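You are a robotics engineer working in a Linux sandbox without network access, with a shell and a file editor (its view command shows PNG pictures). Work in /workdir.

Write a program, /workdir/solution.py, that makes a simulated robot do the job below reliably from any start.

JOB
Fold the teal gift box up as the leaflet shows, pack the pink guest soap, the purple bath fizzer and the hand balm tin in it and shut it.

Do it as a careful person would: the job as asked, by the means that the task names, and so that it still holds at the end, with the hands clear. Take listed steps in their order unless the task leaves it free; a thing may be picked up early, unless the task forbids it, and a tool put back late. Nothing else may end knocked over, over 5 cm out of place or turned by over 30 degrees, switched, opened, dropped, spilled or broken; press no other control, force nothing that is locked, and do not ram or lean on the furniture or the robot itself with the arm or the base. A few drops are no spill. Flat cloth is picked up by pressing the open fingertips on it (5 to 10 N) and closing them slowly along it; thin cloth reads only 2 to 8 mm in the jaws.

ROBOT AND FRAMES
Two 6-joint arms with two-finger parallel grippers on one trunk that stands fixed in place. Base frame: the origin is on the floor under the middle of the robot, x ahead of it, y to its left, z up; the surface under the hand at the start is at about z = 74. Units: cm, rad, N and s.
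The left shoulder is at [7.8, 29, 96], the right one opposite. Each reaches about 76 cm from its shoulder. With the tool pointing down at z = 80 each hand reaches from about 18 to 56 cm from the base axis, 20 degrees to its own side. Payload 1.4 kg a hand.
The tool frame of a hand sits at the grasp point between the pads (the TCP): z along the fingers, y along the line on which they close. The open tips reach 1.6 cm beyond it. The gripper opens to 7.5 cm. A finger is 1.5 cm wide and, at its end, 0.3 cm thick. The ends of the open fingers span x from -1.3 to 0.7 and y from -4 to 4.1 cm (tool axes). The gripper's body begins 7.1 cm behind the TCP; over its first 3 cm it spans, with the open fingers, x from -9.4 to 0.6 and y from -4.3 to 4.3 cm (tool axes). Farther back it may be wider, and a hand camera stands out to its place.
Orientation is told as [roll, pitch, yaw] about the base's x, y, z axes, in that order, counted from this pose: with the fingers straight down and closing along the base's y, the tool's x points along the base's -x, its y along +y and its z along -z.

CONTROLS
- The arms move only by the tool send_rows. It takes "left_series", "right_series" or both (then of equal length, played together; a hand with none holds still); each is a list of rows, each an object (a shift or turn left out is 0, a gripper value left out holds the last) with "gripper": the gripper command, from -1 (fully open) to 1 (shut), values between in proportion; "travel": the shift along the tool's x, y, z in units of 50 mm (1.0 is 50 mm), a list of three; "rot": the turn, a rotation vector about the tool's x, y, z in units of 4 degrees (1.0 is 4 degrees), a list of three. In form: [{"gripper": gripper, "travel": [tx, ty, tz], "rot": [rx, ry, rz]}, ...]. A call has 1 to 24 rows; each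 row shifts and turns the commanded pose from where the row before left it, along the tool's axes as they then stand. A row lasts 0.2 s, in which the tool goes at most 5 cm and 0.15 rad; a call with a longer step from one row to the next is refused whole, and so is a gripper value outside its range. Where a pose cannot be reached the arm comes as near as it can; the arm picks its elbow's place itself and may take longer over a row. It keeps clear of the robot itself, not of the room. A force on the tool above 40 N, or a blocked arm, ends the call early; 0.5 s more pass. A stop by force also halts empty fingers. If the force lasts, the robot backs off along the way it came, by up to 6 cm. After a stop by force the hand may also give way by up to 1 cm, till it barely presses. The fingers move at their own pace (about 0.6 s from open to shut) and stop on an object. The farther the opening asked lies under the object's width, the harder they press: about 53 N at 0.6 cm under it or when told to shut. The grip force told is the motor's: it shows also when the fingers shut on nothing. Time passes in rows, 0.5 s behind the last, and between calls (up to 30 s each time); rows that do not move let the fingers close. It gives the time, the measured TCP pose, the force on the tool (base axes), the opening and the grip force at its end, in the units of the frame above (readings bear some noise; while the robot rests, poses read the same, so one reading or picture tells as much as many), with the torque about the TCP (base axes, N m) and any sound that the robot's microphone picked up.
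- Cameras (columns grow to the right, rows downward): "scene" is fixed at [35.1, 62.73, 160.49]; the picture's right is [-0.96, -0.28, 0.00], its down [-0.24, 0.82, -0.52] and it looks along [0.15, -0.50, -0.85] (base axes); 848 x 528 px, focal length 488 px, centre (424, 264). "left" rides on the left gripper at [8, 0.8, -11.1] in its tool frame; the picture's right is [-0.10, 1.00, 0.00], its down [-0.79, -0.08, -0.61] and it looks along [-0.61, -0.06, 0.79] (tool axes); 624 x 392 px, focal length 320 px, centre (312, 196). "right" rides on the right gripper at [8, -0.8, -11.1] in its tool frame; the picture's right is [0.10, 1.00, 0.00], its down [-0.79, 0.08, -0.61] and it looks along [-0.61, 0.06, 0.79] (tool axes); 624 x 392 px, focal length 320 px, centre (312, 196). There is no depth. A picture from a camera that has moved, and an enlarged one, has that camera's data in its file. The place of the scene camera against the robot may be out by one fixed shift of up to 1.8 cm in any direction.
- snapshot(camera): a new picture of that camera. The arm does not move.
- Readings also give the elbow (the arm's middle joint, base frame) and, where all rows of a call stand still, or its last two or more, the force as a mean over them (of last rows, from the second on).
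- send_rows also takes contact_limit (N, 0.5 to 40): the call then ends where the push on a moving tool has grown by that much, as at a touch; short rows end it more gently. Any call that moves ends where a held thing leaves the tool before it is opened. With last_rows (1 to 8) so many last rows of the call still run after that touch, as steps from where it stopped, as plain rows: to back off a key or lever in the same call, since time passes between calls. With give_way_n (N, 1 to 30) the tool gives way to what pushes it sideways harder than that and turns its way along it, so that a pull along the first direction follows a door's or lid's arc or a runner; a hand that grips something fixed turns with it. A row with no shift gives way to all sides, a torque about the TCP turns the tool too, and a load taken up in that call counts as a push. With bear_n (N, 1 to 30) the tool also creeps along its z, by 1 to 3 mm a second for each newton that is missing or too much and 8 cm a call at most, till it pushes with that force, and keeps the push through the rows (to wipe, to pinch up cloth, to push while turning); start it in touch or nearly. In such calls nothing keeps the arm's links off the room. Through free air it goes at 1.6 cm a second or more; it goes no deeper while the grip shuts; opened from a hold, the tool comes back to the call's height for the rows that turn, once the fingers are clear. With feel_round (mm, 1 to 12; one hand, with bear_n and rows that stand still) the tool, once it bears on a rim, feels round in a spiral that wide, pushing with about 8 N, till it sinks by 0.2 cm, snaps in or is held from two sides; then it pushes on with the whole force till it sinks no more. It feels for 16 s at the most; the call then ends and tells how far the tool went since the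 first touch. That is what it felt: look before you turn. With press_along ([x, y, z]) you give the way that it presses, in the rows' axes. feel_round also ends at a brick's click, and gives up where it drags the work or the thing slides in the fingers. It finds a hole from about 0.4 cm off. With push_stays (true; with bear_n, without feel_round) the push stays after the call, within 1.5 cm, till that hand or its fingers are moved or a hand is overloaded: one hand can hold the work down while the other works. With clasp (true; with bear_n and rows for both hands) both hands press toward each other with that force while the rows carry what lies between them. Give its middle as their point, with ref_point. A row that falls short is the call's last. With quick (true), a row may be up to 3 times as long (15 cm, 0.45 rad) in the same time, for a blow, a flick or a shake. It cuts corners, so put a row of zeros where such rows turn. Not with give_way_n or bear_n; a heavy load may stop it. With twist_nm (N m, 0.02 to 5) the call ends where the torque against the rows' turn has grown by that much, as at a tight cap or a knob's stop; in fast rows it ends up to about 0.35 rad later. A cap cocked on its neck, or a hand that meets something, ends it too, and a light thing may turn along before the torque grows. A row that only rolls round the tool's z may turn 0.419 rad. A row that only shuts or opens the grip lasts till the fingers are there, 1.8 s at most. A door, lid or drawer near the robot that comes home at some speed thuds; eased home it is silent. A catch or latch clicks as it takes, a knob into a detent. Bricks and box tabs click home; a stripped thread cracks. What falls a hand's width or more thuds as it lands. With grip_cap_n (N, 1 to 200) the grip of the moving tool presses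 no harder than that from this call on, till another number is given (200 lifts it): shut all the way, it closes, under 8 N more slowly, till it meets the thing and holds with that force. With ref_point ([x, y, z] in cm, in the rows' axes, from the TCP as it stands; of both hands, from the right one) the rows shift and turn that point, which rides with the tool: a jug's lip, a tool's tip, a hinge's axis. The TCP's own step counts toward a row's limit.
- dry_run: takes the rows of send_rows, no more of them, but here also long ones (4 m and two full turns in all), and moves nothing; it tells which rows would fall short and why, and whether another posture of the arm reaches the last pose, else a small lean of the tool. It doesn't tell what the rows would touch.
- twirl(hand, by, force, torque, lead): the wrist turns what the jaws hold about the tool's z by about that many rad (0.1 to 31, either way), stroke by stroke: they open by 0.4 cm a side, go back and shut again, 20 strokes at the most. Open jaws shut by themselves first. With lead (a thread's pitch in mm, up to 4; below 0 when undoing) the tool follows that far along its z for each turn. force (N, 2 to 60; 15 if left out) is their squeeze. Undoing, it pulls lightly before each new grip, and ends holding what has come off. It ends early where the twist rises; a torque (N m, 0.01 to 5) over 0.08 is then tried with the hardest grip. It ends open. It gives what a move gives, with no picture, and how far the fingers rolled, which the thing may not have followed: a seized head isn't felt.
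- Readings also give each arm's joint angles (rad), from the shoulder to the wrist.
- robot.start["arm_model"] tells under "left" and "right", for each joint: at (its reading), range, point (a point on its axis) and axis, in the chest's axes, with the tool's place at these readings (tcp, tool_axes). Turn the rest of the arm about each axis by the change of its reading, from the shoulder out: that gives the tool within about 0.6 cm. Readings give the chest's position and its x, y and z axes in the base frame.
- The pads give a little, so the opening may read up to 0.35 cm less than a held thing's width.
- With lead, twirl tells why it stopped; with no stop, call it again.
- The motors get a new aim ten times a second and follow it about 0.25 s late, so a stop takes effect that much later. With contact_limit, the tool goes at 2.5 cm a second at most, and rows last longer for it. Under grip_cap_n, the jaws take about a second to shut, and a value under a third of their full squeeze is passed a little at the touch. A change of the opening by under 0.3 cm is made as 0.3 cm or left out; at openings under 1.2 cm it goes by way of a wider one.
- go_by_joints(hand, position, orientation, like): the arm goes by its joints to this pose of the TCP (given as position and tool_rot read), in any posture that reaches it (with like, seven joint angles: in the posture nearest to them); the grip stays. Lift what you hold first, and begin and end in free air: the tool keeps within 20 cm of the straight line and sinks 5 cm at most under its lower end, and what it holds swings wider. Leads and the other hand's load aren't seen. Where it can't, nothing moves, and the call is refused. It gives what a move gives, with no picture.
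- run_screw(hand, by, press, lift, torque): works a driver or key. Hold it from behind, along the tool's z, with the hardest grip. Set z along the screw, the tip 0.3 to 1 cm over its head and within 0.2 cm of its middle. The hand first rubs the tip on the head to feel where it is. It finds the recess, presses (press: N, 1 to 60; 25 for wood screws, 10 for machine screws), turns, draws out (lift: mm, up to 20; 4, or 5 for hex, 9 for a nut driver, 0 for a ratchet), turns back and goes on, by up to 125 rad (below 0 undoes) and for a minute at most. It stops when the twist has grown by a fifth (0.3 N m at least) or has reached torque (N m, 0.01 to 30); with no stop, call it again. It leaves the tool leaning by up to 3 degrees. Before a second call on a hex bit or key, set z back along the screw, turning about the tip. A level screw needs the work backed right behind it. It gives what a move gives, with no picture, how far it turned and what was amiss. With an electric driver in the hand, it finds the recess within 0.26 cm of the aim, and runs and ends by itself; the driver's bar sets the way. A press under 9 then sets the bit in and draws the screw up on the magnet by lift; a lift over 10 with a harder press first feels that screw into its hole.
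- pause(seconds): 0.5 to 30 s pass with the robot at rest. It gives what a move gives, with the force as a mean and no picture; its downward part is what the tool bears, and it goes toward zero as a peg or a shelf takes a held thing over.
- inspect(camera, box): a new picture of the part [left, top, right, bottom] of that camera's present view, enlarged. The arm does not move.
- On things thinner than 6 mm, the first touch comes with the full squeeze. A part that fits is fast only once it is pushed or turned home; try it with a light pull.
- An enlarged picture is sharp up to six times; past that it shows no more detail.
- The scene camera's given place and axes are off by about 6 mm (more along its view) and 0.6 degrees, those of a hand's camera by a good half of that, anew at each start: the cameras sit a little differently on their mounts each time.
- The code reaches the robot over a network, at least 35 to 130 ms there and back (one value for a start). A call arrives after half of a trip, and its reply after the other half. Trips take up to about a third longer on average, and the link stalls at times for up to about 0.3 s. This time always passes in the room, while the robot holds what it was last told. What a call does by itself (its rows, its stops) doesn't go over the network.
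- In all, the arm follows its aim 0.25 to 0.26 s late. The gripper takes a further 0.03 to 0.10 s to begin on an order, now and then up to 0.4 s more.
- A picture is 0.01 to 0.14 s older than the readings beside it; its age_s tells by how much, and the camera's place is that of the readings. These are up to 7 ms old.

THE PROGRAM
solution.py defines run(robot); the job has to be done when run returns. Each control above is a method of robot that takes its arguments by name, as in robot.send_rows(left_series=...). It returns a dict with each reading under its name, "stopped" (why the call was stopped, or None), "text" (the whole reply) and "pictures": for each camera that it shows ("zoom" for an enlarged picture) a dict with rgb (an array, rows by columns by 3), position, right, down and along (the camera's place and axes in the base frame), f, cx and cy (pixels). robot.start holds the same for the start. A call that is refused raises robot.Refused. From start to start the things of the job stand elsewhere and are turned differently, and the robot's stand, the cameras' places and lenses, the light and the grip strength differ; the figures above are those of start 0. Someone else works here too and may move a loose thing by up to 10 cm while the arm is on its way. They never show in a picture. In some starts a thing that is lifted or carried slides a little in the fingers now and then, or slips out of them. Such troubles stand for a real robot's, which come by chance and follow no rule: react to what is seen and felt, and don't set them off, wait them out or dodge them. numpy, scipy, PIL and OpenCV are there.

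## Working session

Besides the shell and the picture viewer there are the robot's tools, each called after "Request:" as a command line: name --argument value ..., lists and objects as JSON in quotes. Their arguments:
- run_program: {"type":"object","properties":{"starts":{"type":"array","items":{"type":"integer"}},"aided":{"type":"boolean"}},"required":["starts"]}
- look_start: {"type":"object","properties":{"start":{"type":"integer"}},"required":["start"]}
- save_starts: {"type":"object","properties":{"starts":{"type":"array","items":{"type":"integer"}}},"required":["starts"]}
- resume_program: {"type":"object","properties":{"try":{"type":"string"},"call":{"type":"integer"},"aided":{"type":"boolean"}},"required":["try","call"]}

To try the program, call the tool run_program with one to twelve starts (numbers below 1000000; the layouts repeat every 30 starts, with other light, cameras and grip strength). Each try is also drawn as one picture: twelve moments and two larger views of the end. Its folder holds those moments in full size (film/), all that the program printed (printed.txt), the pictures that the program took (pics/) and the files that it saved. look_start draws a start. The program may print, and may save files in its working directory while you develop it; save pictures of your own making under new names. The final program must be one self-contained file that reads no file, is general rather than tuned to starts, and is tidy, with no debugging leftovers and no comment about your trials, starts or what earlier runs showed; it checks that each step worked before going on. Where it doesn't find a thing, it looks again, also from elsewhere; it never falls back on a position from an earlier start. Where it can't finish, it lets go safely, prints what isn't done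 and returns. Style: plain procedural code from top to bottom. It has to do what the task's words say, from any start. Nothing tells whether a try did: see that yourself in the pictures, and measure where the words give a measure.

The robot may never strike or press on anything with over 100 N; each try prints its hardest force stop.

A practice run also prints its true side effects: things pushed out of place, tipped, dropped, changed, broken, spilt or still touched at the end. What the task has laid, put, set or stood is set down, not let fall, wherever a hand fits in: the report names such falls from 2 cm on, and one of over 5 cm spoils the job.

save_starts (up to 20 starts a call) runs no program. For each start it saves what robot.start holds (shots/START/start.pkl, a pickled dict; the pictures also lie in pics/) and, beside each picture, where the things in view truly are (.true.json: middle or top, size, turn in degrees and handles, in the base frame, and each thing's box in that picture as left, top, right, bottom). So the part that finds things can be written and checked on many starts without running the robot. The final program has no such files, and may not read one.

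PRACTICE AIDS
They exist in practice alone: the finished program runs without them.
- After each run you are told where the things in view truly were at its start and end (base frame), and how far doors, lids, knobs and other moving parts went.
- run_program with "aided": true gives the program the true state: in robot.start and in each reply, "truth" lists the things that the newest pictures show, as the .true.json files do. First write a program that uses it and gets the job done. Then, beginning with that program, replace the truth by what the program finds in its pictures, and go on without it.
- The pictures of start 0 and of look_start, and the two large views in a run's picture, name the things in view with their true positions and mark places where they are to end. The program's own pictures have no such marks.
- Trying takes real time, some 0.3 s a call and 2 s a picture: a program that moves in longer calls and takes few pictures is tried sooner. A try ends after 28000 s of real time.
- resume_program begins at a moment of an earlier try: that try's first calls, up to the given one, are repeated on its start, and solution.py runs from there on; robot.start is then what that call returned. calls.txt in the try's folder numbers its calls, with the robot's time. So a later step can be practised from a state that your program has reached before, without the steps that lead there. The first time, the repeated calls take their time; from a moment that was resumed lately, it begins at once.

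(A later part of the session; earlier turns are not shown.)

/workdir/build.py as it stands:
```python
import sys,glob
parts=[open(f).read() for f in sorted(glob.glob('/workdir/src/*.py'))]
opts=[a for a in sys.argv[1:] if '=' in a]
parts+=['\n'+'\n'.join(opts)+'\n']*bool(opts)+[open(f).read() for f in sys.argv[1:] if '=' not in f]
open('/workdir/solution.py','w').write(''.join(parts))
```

```bash
cd /workdir && cat src/g_table.py src/j_main.py
```

```text
# ---------------------------------------------------------------- the table

HAND_POINTS = np.array([(9.7, y, z) for y in (-2.1, 2.1) for z in (-10.3, -13.8)]           # camera, body and wrist
                       + [(x, y, -7.1) for x in (-9.4, 0.6) for y in (-4.3, 4.3)] + [(-1, 0, -22), (-8, 0, -22)])


def on_grid(image, points):
    rows, columns = (np.clip(np.round((points[..., k] - axis[0]) / GRID).astype(int), 0, len(axis) - 1)
                     for k, axis in enumerate((GRID_X, GRID_Y)))
    return image[rows, columns]


def strongest_line(steps, angles, low, high):
    """Direction of the normal, offset and strength of the line along which the steps add up the most."""
    lines = []
    for angle in angles:
        sums, bins = np.histogram(GROUND @ heading(angle), np.arange(low, high, GRID), weights=steps)
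        sums = np.convolve(sums, (0.25, 0.5, 0.25), "same")
        lines.append((angle, bins[sums.argmax()] + GRID / 2, sums.max()))
    return max(lines, key=lambda line: line[2])


def map_table(rig, pictures):
    """Finds the table's near edge and right end, where bright wood begins, and the room that is free on it."""
    steps, views = np.zeros((2, *GROUND.shape[:2])), 0
    local = apply(inv(rig["box"]), GROUND).reshape(-1, 3)
    free = np.any([inside(local, panel["outline"]) for panel in PANELS.values()], axis=0).reshape(GROUND.shape[:2]).astype(np.uint8)
    for picture in pictures:
        wood = rig["wood"][picture["hand"]]
        masks = colour_masks(picture, wood)
        layers = np.dstack([log_colours(picture)[..., 1] - wood[1], masks["table"], masks["card"]]).astype(np.float32)
        layers, seen = from_above(picture, picture["pose"], layers)
        light, table, card = layers[..., 0], seen & (layers[..., 1] > 0.5), seen & (layers[..., 2] > 0)
        usable = cv2.erode((seen & ~card & (light > -1.6)).astype(np.uint8), np.ones((5, 5), np.uint8)) > 0
        for k in (0, 1):
            rise = np.roll(light, -1, k) - np.roll(light, 1, k)
            steps[k] += np.clip(rise / 0.15 - 0.6, -0.6, 1) * (usable & np.roll(table & (light > -0.45), -2, k))
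        views, free = views + usable, free | cv2.morphologyEx(table.astype(np.uint8), cv2.MORPH_OPEN, np.ones((5, 5), np.uint8))
    steps /= np.sqrt(np.maximum(views, 2))
    angle, edge, strength = strongest_line(steps[0], np.arange(-14, 14, 0.5), 16, rig["box"][0, 3])
    if strength < 20:
        angle, edge = 0, 20
    _, end, strength = strongest_line(steps[1], [angle + 90], -62, -38)
    rig["edge"] = heading(angle), edge
    free = cv2.morphologyEx(free, cv2.MORPH_CLOSE, cv2.getStructuringElement(cv2.MORPH_ELLIPSE, (19, 19)))
    free[on_table(rig, GROUND) < 28] = 1
    free[GROUND @ heading(angle + 90) < (end if strength > 12 else -44)] = 0
    rig["room"] = cv2.distanceTransform(free, cv2.DIST_L2, 5) * GRID


def on_table(rig, points):
    """How far points lie beyond the table's near edge."""
    return points @ rig["edge"][0] - rig["edge"][1]


def edge_at(rig, y):
    return -on_table(rig, np.array([0, y, 0])) / rig["edge"][0][0]


def fits(rig, hand, T):
    """Whether the arm reaches a pose, with the hand clear of the table, of what stands round, and of the robot's stand."""
    points = apply(T, HAND_POINTS)
    low = points[points[:, 2] < 92]
    return (low[:, 2].min() > TABLE + 3 and low[:, 0].min() > 19.5 and on_grid(rig["room"], low).min() > 0
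            and reaches(rig, hand, T))


def plan_stroke(rig, points, leans):
    """The hand and tool axes with which the shut fingertips can go along the points without digging in, or None."""
    for lean in leans:
        for hand in sorted(HANDS, key=lambda h: np.linalg.norm(points[:, :2].mean(0) - SHOULDER[h])):
            away = bearing(points[:, :2].mean(0) - SHOULDER[hand])
            if lean * (unit(points[-1] - points[0]) @ heading(away)) > 12:
                continue
            if np.linalg.norm(points[:, :2] - SHOULDER[hand], axis=1).max() > 54 + 0.35 * lean:
                continue
            for roll in (0, 50, -50, 90, -90):
                rot = aim(away + 180 + roll, lean, away)
                if all(fits(rig, hand, tool_at(p, rot)) for p in points[[0, len(points) // 2, -1]]):
                    return hand, rot
    return None


def stroke(rig, hand, rot, points, press, drag):
    """Sets the shut fingertips down on the first point and draws them along the others."""
    tip = rig["tip"][hand] = low_corner(rot)
    make_room(rig, hand, SIDE[hand] * (SIDE[hand] * points[:, 1]).min())
    poses = [tool_at(p, rot, tip) for p in points]
    transit(rig, {hand: plain(raised(poses[0], 2), 0)})
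    glide(rig, {hand: [plain(poses[0]), (poses[0], -press * UP, None)]
                + [(T, drag * unit(d) - press * UP, None) for T, d in zip(poses[1:], np.diff(points, axis=0))]}, 1.1)
    glide(rig, {hand: [plain(raised(actual(rig, hand), 1)), plain(raised(actual(rig, hand), 5))]})


# ---------------------------------------------------------------- pushing the flat blank about

def make_pushes():
    """Pushes on the blank's edges: the fingertip's way, and how the blank moves, both in the box frame."""
    edges = [((14.8, v), 0) for v in (-10.3, -5, 0, 5.6, 10.3)] + [((13.6, v), 0) for v in (20.5, 24.8)]
    edges += [((9.1, -17.3), -3), ((8.1, 31), 14), ((1.8, -19.3), -90), ((5.3, -19.6), -90), ((12, -13.85), -90),
              ((1.8, 33.25), 90), ((5.5, 33.25), 90), ((11.5, 27.2), 67)]
    ways, moves = [], []
    for (u, v), out in edges + [((-u, v), 180 - out) for (u, v), out in edges]:
        force, touch = -heading(out), np.array([u, v, 0]) + 0.5 * heading(out)
        spin = cross(touch - MIDDLE, force) / 15 ** 2 + 1e-6 * UP
        pivot = MIDDLE + cross(spin, force) / (spin @ spin)
        spin /= np.linalg.norm(cross(spin, touch - pivot))
        for length in (2.5, 4.5, 7, 10, 14, 19):
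            poses = [about(pivot, spin * s) for s in np.linspace(0, length, 5)]
            ways.append([touch - 2 * force] + [apply(T, touch) for T in poses])
            moves.append(poses[-1])
    return np.array(ways), np.array(moves)


PUSH_WAYS, PUSH_MOVES = make_pushes()


def misplacement(boxes, goal):
    """How far boxes are from a goal, in units of what will do."""
    off = inv(goal) @ boxes
    return np.sqrt((off[..., 0, 3] / 1.8) ** 2 + (off[..., 1, 3] / 4) ** 2
                   + (np.degrees(np.arctan2(off[..., 1, 0], off[..., 0, 0])) / 8) ** 2)


def rank_pushes(rig, goal):
    """The pushes that the blank allows now, by how good the best series of pushes is that begins with them."""
    outline = np.c_[RIM["at"][~RIM["crease"]][::8], np.ones((~RIM["crease"]).sum())[::8]]
    room = np.minimum(rig["room"], np.linalg.norm(GROUND[..., :2], axis=-1) - 10)
    for thing in rig["things"].values():
        room = np.minimum(room, np.linalg.norm(GROUND - thing[:3, 3], axis=-1) - 4.5)

    def hazard(boxes):
        near = on_grid(room, np.einsum("nij,kj->nki", boxes, outline)).min(1)
        return np.maximum(2.5 - near, 0) + 2 * np.maximum(7 - on_table(rig, boxes[:, :3] @ np.r_[MIDDLE, 1]), 0)

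    boxes, costs, firsts = rig["box"][None], np.zeros(1), None
    best = np.full(len(PUSH_MOVES), np.inf)
    for _ in range(7):
        ways = np.einsum("nij,pkj->npki", boxes[:, :3, :3], PUSH_WAYS[:, ::5]) + boxes[:, None, None, :3, 3]
        far = np.min([np.linalg.norm(ways[..., :2] - s, axis=-1) for s in SHOULDER.values()], axis=0)
        able = ((on_table(rig, ways) > 2) & (on_grid(room, ways) > 1.5) & (ways[..., 0] > 25) & (far < (62, 55))).all(-1)
        old, push = np.nonzero(able)
        boxes, firsts = boxes[old] @ PUSH_MOVES[push], push if firsts is None else firsts[old]
        left = np.maximum(misplacement(boxes, goal), 0.6)
        costs = costs[old] + 0.6 + 0.08 * left
        keep = np.argsort(costs + 2 * left)[:3000]
        boxes, firsts, left, costs = boxes[keep], firsts[keep], left[keep], costs[keep] + 4 * hazard(boxes[keep])
        np.minimum.at(best, firsts, costs + 2 * left)
        keep = np.argsort(costs + 2 * left)[:250]
        boxes, firsts, costs = boxes[keep], firsts[keep], costs[keep]
    return np.argsort(best)[:np.isfinite(best).sum()]


def push_once(rig, goal):
    for push in rank_pushes(rig, goal)[:25]:
        points = apply(rig["box"], PUSH_WAYS[push]) - 0.15 * UP
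        plan = plan_stroke(rig, points, (8, 22, 34, 45))
        if plan:
            stroke(rig, *plan, points, 2.5, 2.3)
            rig["box"] = rig["box"] @ PUSH_MOVES[push]
            return
    raise RuntimeError("no edge of the blank can be reached")


def push_blank(rig, goal):
    for count in range(20):
        if misplacement(rig["box"], goal) < 1 + 0.02 * count:
            return
        carry_out(rig, "pushing the blank", lambda: push_once(rig, goal), {})
    raise RuntimeError("the blank didn't come to its place")


# ---------------------------------------------------------------- the job

def station(rig, name):
    """Where the box has to lie for a step, so that both hands reach their parts of it and it stays on the table."""
    if name == "sides":
        return flat_pose(max(41.5, edge_at(rig, 15) + 9), 10, 18)
    x = max(39.5, edge_at(rig, 0) + 8)
    if name == "front":
        return flat_pose(x, -7, np.interp(x - edge_at(rig, 16), (10, 15), (-19, -8)))
    if name == "far wing":
        return flat_pose(x, -7, max(yaw_of(station(rig, "front")), 3 * (x - 39.5) - 17))
    if name == "lid":
        return flat_pose(x + 0.5, -8, min(6 + 2 * (x - 39.5), 15))
    return flat_pose(max(40, edge_at(rig, -8) + 11), -6, 3)


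def at_station(rig, name):
    return lambda: drag_box(rig, station(rig, name))


def get_bearings(rig):
    for attempt in range(3):
        try:
            pictures = survey(rig, spot_blank(rig, attempt))
            for x, y in ((40, -30), (26, -24)):
                transit(rig, {"right": lookout(rig, "right", x, y)})
                pictures.append(take(rig, "right"))
            map_table(rig, pictures)
            return
        except RuntimeError as error:
            print(f"Trouble with finding the blank: {error}.")
            stand_clear(rig)
            for hand in HANDS:
                rig["dq"][hand] = rig["mount"][hand] = np.zeros(6)
    raise RuntimeError("the blank wasn't found")


def fold_sides(rig):
    look(rig, {})
    overhang = edge_at(rig, 2) > 31.5
    goal = station(rig, "sides") if overhang else flat_pose(max(42, edge_at(rig, 2) + 17.5), 10, 18)
    push_blank(rig, goal)
    for side in (1,) if overhang else (-1, 1):
        carry_out(rig, "starting a side's crease", lambda: tip_blank(rig, side), {})
    for side, s in ((-1, "-"), (1, "+")):
        carry_out(rig, "a side wall", lambda: fold_side(rig, side),
                  {"side" + s: (76, 88, 110), "front ear" + s: (-90, -39, 90), "back ear" + s: (-90, -39, 90)},
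                  at_station(rig, "sides") if side > 0 else None)


def fold_ears(rig):
    for side, end, place in ((1, 1, "sides"), (-1, -1, "sides"), (1, -1, "front"), (-1, 1, "front")):
        name = ("back" if end > 0 else "front") + " ear" + "+-"[side < 0]
        carry_out(rig, "an ear", lambda: fold_ear(rig, side, end), {name: (68, 82, 105)}, at_station(rig, place))


def fold_front_wall(rig):
    place = at_station(rig, "front")
    carry_out(rig, "starting the front crease", lambda: break_crease(rig, "front", "right", (1, -11.3), aim(270, 42, 90), -1), {}, place)
    rig["folds"]["front"] = 7
    goal = {"front": (78, 90, 102), "top": (50, 82, 120), "inner": (60, 98, 135)}
    carry_out(rig, "the front wall", lambda: fold_front(rig), goal, place)
    if rig["clicks"] < 2:
        carry_out(rig, "the tabs", lambda: seat_tabs(rig), goal, place)
    rig["folds"].update({"front": 90, "top": 82, "inner": 98, "side+": 90, "side-": 90, "front ear+": 90, "front ear-": 90})


def fold_lid(rig):
    for name, at, rot, side in (("wing+", (11.2, 24), swing(aim(90, 30, 270), 10, 180), -1),
                                ("flap", (0, 30.7), aim(90, 30, 270), -1),
                                ("wing-", (-11.2, 24), swing(aim(90, 25, 270), 10, 0), 1)):
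        place = at_station(rig, "far wing" if name == "wing+" else "front")
        carry_out(rig, "starting a crease of the lid", lambda: break_crease(rig, name, "left", at, rot, side), {}, place)
        rig["folds"][name] = 8
    carry_out(rig, "the back wall", lambda: fold_back(rig), {"floor": (18, 29, 50)}, place)
    carry_out(rig, "a wing", lambda: fold_lid_panel(rig, "wing-"), {"wing-": (85, 96, 125)}, place)
    place = at_station(rig, "lid")
    carry_out(rig, "a wing", lambda: fold_lid_panel(rig, "wing+"), {"wing+": (85, 96, 125)}, place)
    carry_out(rig, "the flap", lambda: fold_lid_panel(rig, "flap"), {"flap": (48, 67, 100)}, place)
    carry_out(rig, "setting the tray down", lambda: set_tray_down(rig), {"floor": (-5, 0, 6), "back": (15, 29, 55)}, at_station(rig, "end"))


def shut(rig):
    rig["folds"].update({"back ear+": 88, "back ear-": 88})
    carry_out(rig, "the lid", lambda: shut_lid(rig), {"back": (80, 89, 100), "lid": (82, 92, 105), "flap": (70, 86, 130)})


def run(robot):
    rig = connect(robot)
    stages = [("finding the blank", get_bearings), ("making room", clear_table), ("the side walls", fold_sides),
              ("the ears", fold_ears), ("the front wall", fold_front_wall), ("the lid's creases", fold_lid),
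              ("packing", pack), ("shutting the box", shut)]
    for done, (_, stage) in enumerate(stages):
        try:
            stage(rig)
        except (RuntimeError, robot.Refused) as error:
            stand_clear(rig)
            print(f"Stopped, since {error}. Not done: {', '.join(name for name, _ in stages[done:])}.")
            return
    print("The box is folded, packed and shut.")
```

```bash
cd /workdir && cat src/i_fold.py
```

```text
# ---------------------------------------------------------------- handling the card

def way(rig, hand, point, rot, push=NO_PUSH, width=None, tip=None):
    """A waypoint from the fingertip's place, the tool's axes and the force in the box frame."""
    return rig["box"] @ tool_at(point, rot, rig["tip"][hand] if tip is None else tip), rig["box"][:3, :3] @ push, width


def tip_now(rig, hand):
    return apply(inv(rig["box"]) @ actual(rig, hand), rig["tip"][hand])


def spoke(out, angle):
    """Direction of a panel that has turned up from the direction `out`, and the direction in which it turns on."""
    c, s = heading(angle)[:2]
    return out * c + UP * s, UP * c - out * s


def leaning_out(rig, hand, point, rot, tip):
    """The tool's axes in the box frame, leant away from the shoulder as far as it takes to reach the point."""
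    away = bearing(apply(rig["box"], point)[:2] - SHOULDER[hand]) - yaw_of(rig["box"])
    for lean in range(0, 28, 3):
        if reaches(rig, hand, rig["box"] @ tool_at(point, swing(rot, lean, away), tip)):
            return swing(rot, lean, away)
    return rot


def hold_down(rig, hand, at, rot, force):
    point = np.array([*at, 0.3])
    rig["tip"][hand] = low_corner(rot)
    rot = leaning_out(rig, hand, point, rot, rig["tip"][hand])
    transit(rig, {hand: way(rig, hand, point + 1.5 * UP, rot, width=0),
                  other(hand): lookout(rig, other(hand), 28, HOME[other(hand)][1] - 14 * SIDE[hand])})
    glide(rig, {hand: [way(rig, hand, point, rot), way(rig, hand, point, rot, -force * UP)]}, 0.8)
    if abs(tip_now(rig, hand)[2] - 0.3) > 1.2:
        raise RuntimeError("the card isn't held down")


def arc(rig, hand, centre, out, radius, rot, angles, forces):
    """Waypoints on which a fingertip pushes a panel round its crease."""
    path = []
    for t in np.linspace(0, 1, int(abs(angles[1] - angles[0]) / 12) + 2)[1:]:
        along, onward = spoke(out, np.interp(t, (0, 1), angles))
        path.append(way(rig, hand, centre + along * radius - onward * THICK / 2, rot, onward * np.interp(t, (0, 1), forces)))
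    return path


def catch_edge(rig, hand, edge, out, rot, width, push):
    """Sets the inside of one open finger against an edge of the card. Gives the fingertip's place."""
    rig["tip"][hand] = low_corner(rot, width / 2 * np.sign(rot[:, 1] @ out))
    flat = edge[2] < 1.4
    start = edge + 1.8 * out - (edge[2] + 0.17 if flat else 0.9) * UP
    transit(rig, {hand: way(rig, hand, start + 1.8 * UP, rot, width=width)})
    if not flat:
        glide(rig, {hand: [way(rig, hand, start, rot), way(rig, hand, start - 1.8 * out, rot)]}, 1)
        return tip_now(rig, hand)
    glide(rig, {hand: [way(rig, hand, start, rot), way(rig, hand, start, rot, -3 * UP)]}, 1)
    down = tip_now(rig, hand)
    past = np.r_[(edge - 1.2 * out)[:2], down[2]]
    weight = -2.5 * UP * (on_table(rig, apply(rig["box"], edge)) > 0)
    glide(rig, {hand: [way(rig, hand, down, rot, weight - 2 * out), way(rig, hand, past, rot, weight - 2.5 * out)]}, 0.8)
    glide(rig, {hand: [way(rig, hand, tip_now(rig, hand), rot, 0.6 * weight - push * out)]}, 0.8)
    if abs((tip_now(rig, hand) - edge) @ out) > 1.2:
        raise RuntimeError("the finger missed the card's edge")
    return tip_now(rig, hand)


def raise_panel(rig, hand, name, crease, length, rot, width, push, radius):
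    """Takes a panel by its free edge and turns it up. Gives a point of its crease, its direction when flat, and the tool's axes."""
    out, begin = cross(PANELS[name]["axis"], UP) * -1, max(rig["folds"][name], 0)
    centre = np.array([*crease, THICK / 2])
    side = np.sign(rot[:, 1] @ out)
    rot = leaning_out(rig, hand, centre + (length + 1.8) * out, rot, low_corner(rot, width / 2 * side))
    if begin < 20:
        centre, begin = catch_edge(rig, hand, centre + length * out, out, rot, width, push) - length * out, 0
    else:
        catch_edge(rig, hand, centre + length * spoke(out, min(begin, 80))[0], out, rot, width, push)
    path = []
    for angle in (5, 10, 15, 20, 20, 30, 35, 35, 50, 60, 70, 80):
        along, onward = spoke(out, angle)
        late = np.clip((angle - 35) / 45, 0, 1)
        opening = width + late * (2.5 - width)
        force = onward * push / 5 * min(0.3 + angle / 4, 4.5 - late) - along * push * np.clip((60 - angle) / 40, 0, 1)
        tip = low_corner(rot, opening / 2 * side)
        if angle >= min(begin, 80):
            path.append(way(rig, hand, centre + along * (length + late * (radius - length)), rot, force, opening, tip))
    glide(rig, {hand: path}, 0.6)
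    rig["tip"][hand] = tip
    return np.r_[centre[:2], 0.2], out, rot


def pinch_pose(folds, name, point, into, camera):
    """Tool pose in the box frame that has a panel between its fingers. `point`, the fingers' direction
    `into` and the side that the camera is on are given on the flat blank."""
    z = heading(into)
    x = cross(UP, z) * np.sign(cross(UP, z)[:2] @ camera)
    return panel_poses(folds)[name] @ pose(np.stack([x, cross(z, x), z], axis=1), (*point, THICK / 2))


def pinch(rig, hand, T, force):
    rig["tip"][hand] = TIP
    transit(rig, {hand: plain(backed(T, 4), 4.5)})
    glide(rig, {hand: [plain(T)]}, 1.5)
    if not 0.1 < grip(rig, hand, 0, grip_cap_n=force) < 0.7:
        raise RuntimeError("the card isn't in the fingers")


def pinch_side(rig, hand, side, v, lean):
    """Takes a side wall. Gives the tool's pose in the box frame."""
    name = "side" + "+-"[side < 0]
    held = pinch_pose({**rig["folds"], name: 89}, name, (14.4 * side, v), 90 + side * (90 + lean * SIDE[hand]), (0, SIDE[hand]))
    pinch(rig, hand, rig["box"] @ held, 25)
    return held


def drag_once(rig, goal):
    y = (rig["box"][1, 3], goal[1, 3])
    hand = "left" if sum(y) > 0 else "right"
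    make_room(rig, hand, min(y) if hand == "left" else max(y))
    held = pinch_side(rig, hand, -1, 2, 20 + rig["folds"]["floor"] / 2)
    try:
        glide(rig, {hand: [plain(blend(rig["box"], goal, t) @ held) for t in np.linspace(0, 1, 5)]}, 1.2)
    finally:
        now = actual(rig, hand) @ inv(held)
        rig["box"] = flat_pose(*now[:2, 3], yaw_of(now))
    let_go(rig, hand)


def drag_box(rig, goal):
    """Draws the box by its near side wall till it is at its place."""
    for _ in range(4):
        if misplacement(rig["box"], goal) < 0.8:
            return
        carry_out(rig, "moving the box", lambda: drag_once(rig, goal), {})
    raise RuntimeError("the box didn't come to its place")


def break_crease(rig, name, holder, at, rot, side):
    """Holds a panel down and tips the rest of the box up, so that the panel's edge stays a little off the table."""
    hand = other(holder)
    hold_down(rig, holder, at, rot, 16)
    held = pinch_side(rig, hand, side, 5, 40)
    angles = np.r_[np.linspace(0, 37, 5), 37, 37, np.linspace(37, 0, 5)]
    glide(rig, {hand: [(rig["box"] @ hinge(name, -a) @ held, 0.8 * UP * (k < 7), None) for k, a in enumerate(angles)]})
    let_go(rig, hand)


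# ---------------------------------------------------------------- the leaflet's steps

def tip_blank(rig, side):
    """Holds one side wall down and lifts the blank's other edge, which starts that wall's crease."""
    hand = "left" if side < 0 else "right"
    out, face = heading(90 + 90 * side), 180 + 90 * side
    hold_down(rig, other(hand), (11.5 * side, side), aim(face + 180, 20, face), 12)
    edge, rot = np.array([-14.9 * side, -2 * side, THICK / 2]), swing(aim(face, 27.5 + 2.5 * side, face + 180), 8, 90 - 90 * side)
    rot = leaning_out(rig, hand, edge + 1.8 * out, rot, low_corner(rot, 3.75 * np.sign(rot[:, 1] @ out)))
    centre = catch_edge(rig, hand, edge, out, rot, 7.5, 4.5) - 24.55 * out
    path = []
    for angle, lift in ((1, 0.5), (5, 0.8), (15, 1.2), (30, 1.2), (30, 1.2), (30, 1.2), (15, 0.6), (4, 0)):
        along, onward = spoke(out, angle)
        path.append(way(rig, hand, centre + 24.55 * along, rot, lift * onward - 4.5 * along))
    glide(rig, {hand: path}, 1.1)
    glide(rig, {hand: [way(rig, hand, tip_now(rig, hand) + 1.5 * out, rot)]}, 1)


def fold_side(rig, side):
    """Turns a side wall up and presses it far over, so that it springs back to upright."""
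    if side < 0:
        hand, rot, width = "right", swing(aim(270, 30, 90), 15, 0), 4
        hold_down(rig, "left", (3, 2), swing(aim(90, 35, 270), 20, 180), 20)
    else:
        hand, rot, width = "left", swing(aim(90, 25, 270), 10, 180), 7
        hold_down(rig, "right", (-2, 1), swing(aim(270, 20, 90), 30, 0), 20)
    centre, out, rot = raise_panel(rig, hand, "side" + "+-"[side < 0], (9.65 * side, 3 * side), 5.25, rot, width, 5, 4.1)
    glide(rig, {hand: arc(rig, hand, centre, out, 4.2, rot, (70, 138), (0, 5))}, 1)
    for force in (12, 17, 21, 25, 29):
        offset = tip_now(rig, hand) - centre
        angle = bearing((offset @ out, offset[2])) % 360
        if angle > 158:
            break
        along, onward = spoke(out, angle + 5)
        glide(rig, {hand: [way(rig, hand, centre + 4.3 * along, rot, force * unit(onward - 0.3 * UP))]}, 0.8)
    glide(rig, {hand: arc(rig, hand, centre, out, 4.3, rot, (150, 140), (3, 3))
                + arc(rig, hand, centre, out, 4.3, rot, (140, 75), (2, 0))}, 1)


def fold_ear(rig, side, end):
    """Twists an ear far inward, so that it springs back to square."""
    hand, wall = "left" if end > 0 else "right", "side" + "+-"[side < 0]
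    name = ("back" if end > 0 else "front") + " ear" + wall[-1]

    def held(angle, wall_angle=88):
        point, into = ((14.85, 12.1 * end), 180 + 6 * end) if side > 0 else ((-14.4, 10.9 * end), 0)
        return rig["box"] @ pinch_pose({wall: wall_angle, name: angle}, name, point, into, (0, end * side))

    hold_down(rig, other(hand), (3, -16.7 * end), aim(180 + 90 * end, 35, 180 - 90 * end), 12)
    now = held(rig["folds"][name], rig["folds"][wall])
    for begin in rig["folds"][name] + np.arange(0, 80, 4):
        if best_joints(rig, hand, backed(pose(held(begin)[:3, :3], now[:3, 3]), 2))[1] < 0.3:
            break
    pinch(rig, hand, pose(held(begin)[:3, :3], now[:3, 3]), 20)
    glide(rig, {hand: [plain(held(a)) for a in np.r_[np.arange(begin, 160, 14), 160, 160, np.linspace(160, 90, 6)]]}, 1.5)
    let_go(rig, hand, 2.5)


def raise_front(rig):
    """Pushes the inner wall up and over, which takes the front wall and its top along. The right hand stays on it, open."""
    hand, folds, rot = "right", rig["folds"], swing(aim(180, 25, 90), 8, 0)

    def on_inner(front, v, gap, moment=0):
        T = panel_poses({**folds, "front": front})["inner"]
        point = apply(T, (1.5 - front / 23, v, -gap))
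        lever = max(3, (PANELS["front"]["crease"] - point) @ T[:3, 1])
        return way(rig, hand, (*point[:2], max(point[2], 0.3)), rot, T[:3, 2] * moment / lever + T[:3, 1] * moment / 14, 0)

    hold_down(rig, "left", (2, 2), aim(90, 40, 270), 22)
    rig["tip"][hand] = TIP
    begin = folds["front"]
    start = on_inner(begin, -22 if begin < 25 else -18.5, 3)
    transit(rig, {hand: plain(raised(start[0], 2), 0)})
    glide(rig, {hand: [start, on_inner(begin, -17.4, 1.5)]
                + [on_inner(a, np.interp(a, (50, 84), (-17.4, -16.2)), 0, 22) for a in np.linspace(min(begin + 8, 80), 84, 8)]}, 1)
    top, up, rot = np.array([-2, -8.15, 5.43]), tip_now(rig, hand), aim(180, 14, 0)
    radius, begin = np.linalg.norm((up - top)[1:]), bearing((top[1] - up[1], up[2] - top[2])) % 360
    push = 3 * spoke(heading(270), begin)[1]
    glide(rig, {hand: [way(rig, hand, up, rot, push), way(rig, hand, up, rot, push, 7.5, low_corner(rot, 3.8))]}, 0.6)
    rig["tip"][hand] = low_corner(rot, 4)
    radius = np.clip(radius, 2, 4)
    glide(rig, {hand: arc(rig, hand, top, heading(270), radius, rot, (min(begin, 165), 175), (22 / radius, 34 / radius))}, 1)


def fold_front(rig):
    """Raises the front wall, rolls its top over the ears and pinches the inner wall against it."""
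    hand, rot = "right", aim(180, 14, 0)
    raise_front(rig)
    retreat(rig, "left", 12)
    for angle, force in ((5, 11), (30, 12), (50, 12), (65, 10), (72, 5), (72, 0)):
        v, z = (3.5 + angle / 90) * heading(-angle)[:2] + (-7.3, 5.5)
        width = v + 8.3 + np.interp(angle, (0, 72), (1, 0))
        rig["tip"][hand] = low_corner(rot, width / 2)
        try:
            glide(rig, {hand: [way(rig, hand, (-2.4, v, z), rot, -force * UP, width)]}, 0.5, grip_cap_n=55)
        except RuntimeError:                  # the card gives way between the jaws
            stay(rig, hand)
    down = tip_now(rig, hand)
    rig["tip"][hand] = low_corner(rot)
    glide(rig, {hand: [way(rig, hand, (down[0], -7.8, down[2]), rot, width=0)] * 3})
    if not 0.7 < grip(rig, hand, 0) < 1.3:
        raise RuntimeError("the inner wall didn't come down")
    let_go(rig, hand, 2.5)


def seat_tabs(rig):
    """Takes the double wall lightly and pushes it down till the inner wall's tabs click."""
    hand, rot = "right", aim(180, 14, 0)
    rig["tip"][hand] = low_corner(rot)
    transit(rig, {hand: way(rig, hand, (-1, -7.8, 7), rot, width=3.5)})
    for u in (-1, 3, -4):
        glide(rig, {hand: [way(rig, hand, (u, -7.8, 4), rot), way(rig, hand, (u, -7.8, 1.9), rot)]}, 1.2)
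        grip(rig, hand, 0, grip_cap_n=14)
        for force in (12, 16, 20):
            if rig["clicks"] < 2 and tip_now(rig, hand)[2] > 0.8:
                glide(rig, {hand: [way(rig, hand, (u, -7.8, 1.3), rot, -force * UP)] * 2}, 0.8)
        glide(rig, {hand: [plain(actual(rig, hand))]})
        grip(rig, hand, 3.5)
        if rig["clicks"] >= 2:
            return
    raise RuntimeError("the tabs didn't click")


def fold_back(rig):
    """Holds the lid down and tips the tray up against the back wall; the tray then stays hanging."""
    hand, rot, path = "right", aim(180, 30, 90), []
    hold_down(rig, "left", (0, 16), aim(90, 35, 270), 20)
    rig["tip"][hand] = TIP
    for angle, lift, push, radius in [(0, 0, 0, 19), (0, 0, 0, 16.9), (0, 0.5, 5, 16.9), (0, 0.5, 5, 16.9)] + [
            (a, 1.7, 5, 16.9) for a in (5, 15, 30, 45, 60, 75, 92, 92, 92)] + [(70, 0.5, 3, 16.9), (50, 0, 2, 16.9), (48, 0, 0, 19)]:
        along, onward = spoke(heading(270), angle + 11.6)
        path.append(way(rig, hand, PANELS["back"]["crease"] + radius * along, rot, lift * onward - push * along, 0))
    transit(rig, {hand: path[0]})
    glide(rig, {hand: path[1:]}, 1.3)
    retreat(rig, hand, 5)


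def fold_lid_panel(rig, name):
    """Bends a wing or the flap of the lid. The flap keeps some spring, which later holds the lid shut."""
    hand, side = "left", -PANELS[name]["axis"][1]
    crease, rot = (((9.2 * side, 24.2), swing(aim(90, 36, 270), 12 * side, 180)) if side else
                   ((3, 28.8), swing(aim(180, 25, 270), 8, 0)))
    hold_down(rig, "right", (2 if side < 0 else -1, 19), aim(180, 32, 90), 22)
    centre, out, rot = raise_panel(rig, hand, name, crease, 4.4, rot, 7, 5.5 if side else 6.5, 3.1)
    swings = ([((80, 125), (5, 7)), ((125, 125), (7, 7)), ((125, 55), (3, 0))] if name == "flap" else
              [((80, 138), (4, 6)), ((138, 176), (6, 9))] + [((176, 176), (10, 10))] * 3 + [((170, 150), (3, 3)), ((150, 80), (2, 0))])
    for angles, forces in swings:
        glide(rig, {hand: arc(rig, hand, centre, out, 3.2, rot, angles, forces)}, 1)


def set_tray_down(rig):
    """Rocks the hanging tray back onto its floor, which lifts the lid."""
    hand, angle = "right", rig["folds"]["floor"]
    held = pinch_side(rig, hand, -1, 2, 35)
    glide(rig, {hand: [plain(rig["box"] @ hinge("back", a) @ held) for a in np.linspace(0, angle, 5)]}, 2)
    rig["folds"].update(floor=0, back=rig["folds"]["back"] + angle)
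    let_go(rig, hand)


def shut_lid(rig):
    """The left hand brings the lid over; the right steadies the tray, then bends the flap in behind the front wall."""
    left, brace, right = aim(180, 45, 270), aim(180, 55, 90), aim(180, 25, 90)
    crease, top, back = PANELS["back"]["crease"], np.array([0, 8.15, 5.43]), heading(90)

    def on_lid(angle, force, outward=0.0):
        along, onward = spoke(back, 90 + angle)
        return way(rig, "left", top + 5.5 * along - 0.45 * onward, left, force * onward + outward * along)

    def on_flap(angle, bend, force, below):
        edge = top + 15.3 * spoke(back, 90 + angle)[0] + 4.45 * spoke(back, 90 + angle + bend)[0]
        return way(rig, "right", edge - 0.45 * back - below * UP, right, force * back)

    rig["tip"] = {hand: TIP for hand in HANDS}
    transit(rig, {"left": way(rig, "left", (0, 31, 8), left, width=0), "right": way(rig, "right", (0, -7.4, 8), brace, width=0)})
    glide(rig, {"left": [way(rig, "left", (0, 25.3, 6.4), left)],
                "right": [way(rig, "right", (0, -7.4, 5.5), brace), way(rig, "right", (0, -7.4, 5.5), brace, back - 5 * UP)]}, 1.3)
    path = []
    for radius, angles, forces in ((18.3, (20, 55), (1, 1.3)), (16.5, (55, 68), (1.5, 1.5)), (14.5, (68, 78), (1.7, 1.7)),
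                                   (12, (78, 88), (2, 2))):
        path += arc(rig, "left", crease, back, radius, left, angles, forces)
    glide(rig, {"left": path}, 1.5)
    glide(rig, {"left": [on_lid(10, 3, -1), on_lid(30, 3.5, -1), on_lid(45, 4), on_lid(62, 4.3)]}, 0.8)
    glide(rig, {"right": [way(rig, "right", (0, -8, 6), brace), way(rig, "right", (0, -14, 6), aim(180, 45, 90)),
                          on_flap(62, 20, 0, 3.5), on_flap(62, 53, 0, 1)]}, 1.5)
    for angle, bend, force, below in ((62, 75, 3, 1), (62, 95, 4.5, 1), (63, 112, 5, 1), (67, 110, 5, 1),
                                      (72, 108, 5, 0.9), (76, 106, 5, 0), (80, 104, 4.5, -0.7)):
        glide(rig, {"right": [on_flap(angle, bend, force, below)], "left": [on_lid(angle, 4.3 + 0.3 * (angle - 62), 0.3 * force)]}, 0.8)
    glide(rig, {"right": [way(rig, "right", (0, -8, 8), right), way(rig, "right", (0, -12, 9), right)]}, 1.5)
    glide(rig, {"left": [on_lid(85, 10), on_lid(90, 14), on_lid(90, 14)]}, 0.8)
    glide(rig, {"left": [on_lid(90, 0), way(rig, "left", (0, 14, 16), left)]})
```

```bash
cd /workdir && cat harness.py rs.sh lg.sh st.sh vm.py t.py; ls runs | tail -20
```

```text
# ======== dev harness
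import pickle,sys,time,os
np.set_printoptions(precision=1,suppress=True,linewidth=200)
G_=globals(); G_.setdefault('OVERRIDE',0); G_.setdefault('RESUME',None); G_.setdefault('UNTIL',99); G_.setdefault('MAXSTEPS',999)
LOG=open('log.txt','w'); STEPS=open('steps.txt','w'); D={'stage':0,'k':0,'skip':0,'n':0,'old':{},'steps':0}
def fmt(a): return re.sub(r'\[ ','[',re.sub(r' +',' ',' '.join(map(str,a)))).replace(' ]',']')
def vlog(*a): STEPS.write(fmt(a)+'\n'); STEPS.flush()
def log(*a): LOG.write(fmt(a)+'\n'); LOG.flush(); vlog(*a)
_print=print
def print(*a): _print(*a); log('!!',*a)
NAMES={'left side':'side-','right side':'side+','left front ear':'front ear-','right front ear':'front ear+','left back ear':'back ear-','right back ear':'back ear+','front wall':'front','wall top':'top','inner wall':'inner','back wall':'back','lid':'lid','left lid wing':'wing-','right lid wing':'wing+','lid flap':'flap'}
ITEMS={'soap':'pink guest soap','fizzer':'purple bath fizzer','tin':'hand balm tin'}
def sh(n): return n.replace('front ear','fe').replace('back ear','be')
class Count:
    def __init__(s,robot,n=0): s.r=robot; s.n=n; s.start=robot.start; s.Refused=robot.Refused; s.truth={}; s.note(robot.start)
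    def note(s,r):
        for t in r.get('truth',[]): s.truth[t['name']]=t
        for l in r.get('text','').split('\n'):
            if 'heard' in l: log('  SOUND',r.get('time_s'),l[:100])
            if 'short by' in l or 'stopped' in l[:12]: log('  STOP',r.get('time_s'),l[:220])
    def __getattr__(s,k):
        f=getattr(s.r,k)
        def g(**kw):
            s.n+=1; r=f(**kw); s.note(r); return r
        return g
def truth(rig):
    T=rig['robot'].truth
    if 'teal gift box' not in T: return None,None
    b=T['teal gift box']; f={NAMES[t['name'][14:]]:t['now'] for t in T.values() if 'now' in t}; f['floor']=0
    if b['tilt']>8 and abs(b['tilt']-f.get('back',0))<5: f['floor']=b['tilt']; f['back']-=b['tilt']
    B=rig.get('W',np.eye(4))@flat_pose(*b['centre'][:2],b['yaw'])
    return B@pose(None,(0,-8.15*(1-np.cos(np.radians(f['floor']))),0)),f
def packed(p): return {**{k:v for k,v in p.items() if k not in('rgb','votes','ridge')},'jpg':cv2.imencode('.png',p['rgb'])[1]}
def wrapf(name):
    def deco(g):
        f=G_[name]; G_[name]=lambda *a,**k: g(f,*a,**k)
    return deco
def callers():
    f=sys._getframe(); out=[]
    while f:
        if f.f_code.co_name not in('callers','<lambda>','_','glide'): out.append(f'{f.f_code.co_name}:{f.f_lineno-f.f_code.co_firstlineno}')
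        f=f.f_back
    return '<'.join(out[:2])
@wrapf('glide')
def _(f,rig,paths,*a,**k):
    for h,p in paths.items():
        q=joints(rig,h); worst=(0,None)
        for w in p:
            q,m=solve_joints(rig['arm'][h],w[0],q,limits(rig,h)); worst=max(worst,(m,q),key=lambda x:x[0])
        if worst[0]>.4: log('  MISS',h,round(worst[0],1),np.round(worst[1],2).tolist(),callers())
    try: f(rig,paths,*a,**k)
    finally:
        if 'box' in rig and 'transit' not in callers():
            B=rig['box']; s=f"   {rig['reply']['time_s']:.0f} {callers().split('<')[0]}"
            for h in paths: s+=f" {h[0].upper()}{tip_now(rig,h)} F{B[:3,:3].T@felt(rig,h)}"
            T,A=truth(rig)
            if T is not None:
                E=inv(B)@T; s+=f" box{E[:2,3]} {yaw_of(E):.0f} t{rig['robot'].truth['teal gift box']['tilt']} "+' '.join(f"{sh(n)}={v:.0f}" for n,v in A.items() if abs(v-D['old'].get(n,0))>1.5)
                D['old'].update({n:v for n,v in A.items() if abs(v-D['old'].get(n,0))>1.5})
            vlog(s)
@wrapf('grip')
def _(f,rig,h,w,**k):
    r=f(rig,h,w,**k)
    if w==0: vlog('   grip',h,r)
    return r
@wrapf('take')
def _(f,rig,h):
    p=f(rig,h); D.setdefault('pics',[]).append(p); D['pics']=D['pics'][-2:]; return p
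@wrapf('agreement')
def _(f,*a): D['agree']=f(*a); return D['agree']
@wrapf('look')
def _(f,rig,expected):
    if D['skip']: return
    before=(rig['box'],dict(rig['folds'])); t=time.process_time()
    try: f(rig,expected)
    except RuntimeError as e:
        log('  LOOK FAILED',e)
        if not OVERRIDE: raise
    finally:
        T,A=truth(rig); D['n']+=1
        pickle.dump({'pics':[packed(p) for p in D['pics']],'before':before,'expected':expected,'truth':(T,A),'wood':rig['wood'],'after':(rig['box'],rig['folds'])},open(f"look_{rig['robot'].n:03d}.pkl",'wb'))
    s=f"  look{rig['robot'].n} {rig['box'][:2,3]} {yaw_of(rig['box']):.0f} ag{D['agree']:.2f}"
    if T is None: log(s,*[f"{sh(n)}={rig['folds'][n]:.0f}" for n in expected]); return
    E=inv(T)@rig['box']
    log(s,f"err{E[:2,3]} {yaw_of(E):.1f}",*[f"{sh(n)}={rig['folds'][n]:.0f}/{A.get(n,0):.0f}" for n in A if n in expected or abs(rig['folds'][n]-A[n])>12])
    if OVERRIDE:
        if np.linalg.norm(E[:2,3])>1.5 or abs(yaw_of(E))>4: rig['box']=T; log('  OVERRIDE pose')
        for n in A:
            if abs(rig['folds'][n]-A[n])>(6 if n in expected else 15): rig['folds'][n]=A[n]; log('  OVERRIDE',n)
@wrapf('find_thing')
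def _(f,rig,p,name):
    r=f(rig,p,name); t=rig['robot'].truth.get(ITEMS[name])
    pickle.dump({'pic':packed(p),'wood':rig['wood'],'edge':rig['edge'],'box':rig['box'],'off':rig.get('off'),'truth':{n:rig['robot'].truth.get(v) for n,v in ITEMS.items()}},open(f"thing_{rig['robot'].n:03d}.pkl",'wb'))
    e=r and t and np.r_[r[0][:2,3]-apply(rig['W'],t['centre'])[:2],wrap(2*(yaw_of(r[0])-t['yaw']-rig['off'][2]))/2*(name=='soap')]
    (log if 'carry' in callers() or (r and t and np.abs(e/(1,1,5)).max()>1) else vlog)(f"  thing{rig['robot'].n}",name,r and (r[0][:2,3],round(yaw_of(r[0])),int(r[1])),'err',e)
    return r
@wrapf('map_table')
def _(f,rig,pics):
    pickle.dump({'pics':[packed(p) for p in pics],'wood':rig['wood'],'box':rig['box']},open('map.pkl','wb')); f(rig,pics)
    b=rig['robot'].truth.get('teal gift box')
    if b: rig['off']=np.r_[rig['box'][:2,3]-b['centre'][:2],wrap(yaw_of(rig['box'])-b['yaw'])]; rig['W']=rig['box']@inv(flat_pose(*b['centre'][:2],b['yaw']))
    log('box',rig['box'][:2,3],round(yaw_of(rig['box'])),'off',rig.get('off'),'edge',round(edge_at(rig,0),1),round(bearing(rig['edge'][0]),1),'dq',*[np.degrees(rig['dq'][h]) for h in HANDS],'misfit',np.array(D['misfits']).max().round(1),len(D['misfits']),*D['lines'][-2:])
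@wrapf('strongest_line')
def _(f,*a): r=f(*a); D.setdefault('lines',[]).append(np.array(r)); return r
@wrapf('calibrate')
def _(f,*a): r=f(*a); D['misfits']=r[1]; return r
@wrapf('stroke')
def _(f,rig,h,rot,pts,*a): log('  stroke',h,pts[0][:2],pts[-1][:2],'lean',round(np.degrees(np.arccos(-rot[2,2])))); f(rig,h,rot,pts,*a)
@wrapf('push_once')
def _(f,rig,g): f(rig,g); log('  predicted',rig['box'][:2,3],round(yaw_of(rig['box'])))
@wrapf('push_blank')
def _(f,*a):
    if not D['skip']: f(*a)
def save(rig,tag):
    name=f"{D['stage']}.{D['k']}"; pickle.dump(({k:v for k,v in rig.items() if k!='robot'}|{'reply':{k:v for k,v in rig['reply'].items() if k!='pictures'}},rig['robot'].n,rig['robot'].truth),open(f'cp_{name}.pkl','wb'))
    log(f"CP {name} call {rig['robot'].n} t{rig['reply']['time_s']:.0f}",tag)
def load(rig):
    r,n,tr=pickle.load(open(f'/workdir/runs/{RESUME[0]}/cp_{RESUME[1]}.pkl','rb')); rig.update(r); rig['robot'].n=n; rig['robot'].truth={**tr,**rig['robot'].truth}
    if G_.get('STAY') and not D['skip']: [stay(rig,h) for h in HANDS]
@wrapf('carry_out')
def _(f,rig,what,*a,**k):
    if what not in('pushing the blank','moving the box'):
        D['k']+=1
        if D['skip']>D['k']: return
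        if D['skip']: D['skip']=0; load(rig)
        D['steps']+=1; save(rig,what)
        if D['steps']>MAXSTEPS: raise SystemExit
    f(rig,what,*a,**k)
for i_,n_ in enumerate(['get_bearings','clear_table','fold_sides','fold_ears','fold_front_wall','fold_lid','pack','shut']):
    @wrapf(n_)
    def _(f,rig,i=i_,n=n_):
        D['stage'],D['k']=i,0
        if RESUME:
            s,k=map(int,RESUME[1].split('.'))
            if i<s: return
            if i==s: D['skip']=k; load(rig)
        if i and not D['skip']: save(rig,n)
        if i>UNTIL: raise SystemExit
        f(rig)
@wrapf('run')
def _(f,robot):
    t=time.time()
    try: f(Count(robot))
    except SystemExit: pass
    log('END wall',round(time.time()-t),'cpu',round(time.process_time()))
#!/bin/bash
# rs.sh RUN CP [opts]: builds for a resume and prints the call number
r=$1; c=$2; shift; shift; cd /workdir; python3 build.py OVERRIDE=1 "RESUME=('$r','$c')" "$@" harness.py; grep "^CP $c " runs/$r/log.txt
#!/bin/bash
n=$(ls -d /workdir/runs/* | tail -1 | xargs basename | cut -d_ -f1); n=${1:-$n}
for d in /workdir/runs/${n}*; do echo "== $d"; sed -E 's/stopped in row/row/; s/; the commanded.*//; s/array//' $d/log.txt | cut -c1-190; grep -A32 Traceback $d/printed.txt | tail -8; done
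#!/bin/bash
# st.sh RUN CP [lines]
grep -A${3:-14} "^CP $2 " /workdir/runs/$1/steps.txt | cut -c1-170
import pickle,numpy as np,os,sys,cv2
sys.path.insert(0,'/workdir'); os.makedirs('/tmp/t',exist_ok=True); os.chdir('/tmp/t')
import solution as S
from solution import *
print=S._print
def unp(p): return dict(p,rgb=cv2.imdecode(p['jpg'],1))
class R: truth={}
def loadmap(run):
    d=pickle.load(open(f'/workdir/runs/{run}/map.pkl','rb')); return {'wood':d['wood'],'box':d['box'],'robot':R,'dq':{h:np.zeros(6) for h in HANDS}},[unp(p) for p in d['pics']]
if __name__=='__main__':
    out=[]; S.D['misfits']=[0]
    for run in sys.argv[1:]:
        rig,pics=loadmap(run); S.map_table(rig,pics); L=[]
        for p in pics:
            im,seen=from_above(p,p['pose'],p['rgb'].astype(np.float32)); im[~seen|(im.max(-1)<60)]=np.nan; L.append(im)
        M=np.nan_to_num(np.nanmedian(L,0)).astype(np.uint8); M=cv2.resize(M,None,fx=2,fy=2)
        e=cv2.resize(np.abs(on_table(rig,GROUND)).astype(np.float32),None,fx=2,fy=2)<.15; M[e]=(255,0,0)
        cv2.drawContours(M,cv2.findContours(cv2.resize((rig['room']>0).astype(np.uint8),None,fx=2,fy=2),cv2.RETR_LIST,cv2.CHAIN_APPROX_NONE)[0],-1,(0,0,255))
        out.append(M[::-1,::-1]); print(run,edge_at(rig,0),bearing(rig['edge'][0]),*S.D['lines'][-2:])
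    while len(out)%2: out.append(out[0]*0)
    cv2.imwrite('/workdir/a.png',np.vstack([np.hstack(out[i:i+2]) for i in range(0,len(out),2)])[...,::-1])
from vm import *
import glob,json
R_=[]
for sh_ in sorted(glob.glob('/workdir/shots/*'),key=lambda s:int(s.split('/')[-1])):
    st=pickle.load(open(sh_+'/start.pkl','rb'))
    for c in HANDS:
        p=st['pictures'][c]; C=log_colours(p); th={t['name']:t for t in json.load(open(f'{sh_}/pics/000_{c}.true.json'))['things']}
        if 'teal gift box' not in th: continue
        b=th['teal gift box']; B=flat_pose(*b['centre'][:2],b['yaw']); wood=wood_colour([dict(p,pose=camera_pose(p))],B)
        card=np.median(C[(C[...,1]-C[...,0])>.3],0)
        def ch(c): d=c-wood; bl=d[...,2]-d[...,0]; return np.stack([d[...,1]-d[...,0]-bl/3,bl,d[...,0]],-1)
        for n,v in S.ITEMS.items():
            if 'box' not in th.get(v,{}): continue
            k=[k for k in th[v] if 'box' in k or 'pix' in k][0]; l,t,r,bt=map(int,th[v][k]); X=ch(C[max(t,0):bt,max(l,0):r]).reshape(-1,3); X=X[X[:,2]>-.75]
            m=X[:,0]>.04 if n=='tin' else (X[:,0]<-.03)&(X[:,1]>.1)
            if m.sum()>150 and m.mean()>.2: R_.append((n,int(sh_.split('/')[-1]),*np.median(X[m],0),*ch(card),*np.percentile(X[m][:,1],(15,85))))
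np.set_printoptions(precision=2)
im=np.full((500,1400,3),255,np.uint8)
for k in (0,1):
    for g in np.arange(-.6,1.11,.1): cv2.line(im,(int(700*k+260+g*380),0),(int(700*k+260+g*380),500),(0,0,0) if abs(g)<.01 else (220,220,220))
for g in np.arange(-.3,.31,.1): cv2.line(im,(0,int(220-g*700)),(1400,int(220-g*700)),(0,0,0) if abs(g)<.01 else (220,220,220))
for n,c in (('soap',(0,0,255)),('fizzer',(255,0,0)),('tin',(0,160,160))):
    A=np.array([r[1:] for r in R_ if r[0]==n]); print(n,len(A),A[:,1:].min(0),A[:,1:].max(0))
    for a in A:
        for k,s in ((0,1),(1,a[5])): cv2.circle(im,(int(700*k+260+a[2]/s*380),int(220-a[1]/s*700)),3,c,-1)
cv2.imwrite('/workdir/a.png',im)
046_start48
047_start48
048_start48
049_start0
050_start0
051_start48
052_start48
053_start48
054_start48
055_start48
056_start48
057_start48
059_start0
059_start18
060_start18
060_start3
060_start30
060_start7
061_start7
062_start30
```

```bash
cd /workdir && python3 build.py OVERRIDE=1 harness.py && sed -i 's/^        def ch(c)/        if not np.isfinite(card).all() or ((C[...,1]-C[...,0])>.3).sum()<2000: continue\n        def ch(c)/' t.py && python3 t.py 2>&1 | tail -8; nproc
```

```text
numpy/_core/fromnumeric.py:3860: RuntimeWarning: Mean of empty slice.
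  return _methods._mean(a, axis=axis, dtype=dtype,
numpy/_core/_methods.py:136: RuntimeWarning: invalid value encountered in divide
  ret = um.true_divide(
soap 60 [-0.11  0.17 -0.18  0.39  0.95 -1.11  0.12  0.22] [-0.04  0.38  0.43  0.45  1.12 -0.62  0.31  0.43]
fizzer 55 [-0.22  0.41 -0.58  0.39  0.95 -1.11  0.26  0.46] [-0.15  0.57  0.1   0.45  1.12 -0.62  0.4   0.63]
tin 44 [ 0.09 -0.28 -0.2   0.39  0.95 -1.08 -0.33 -0.07] [ 0.13  0.05  0.41  0.45  1.12 -0.62 -0.1   0.2 ]
2
```

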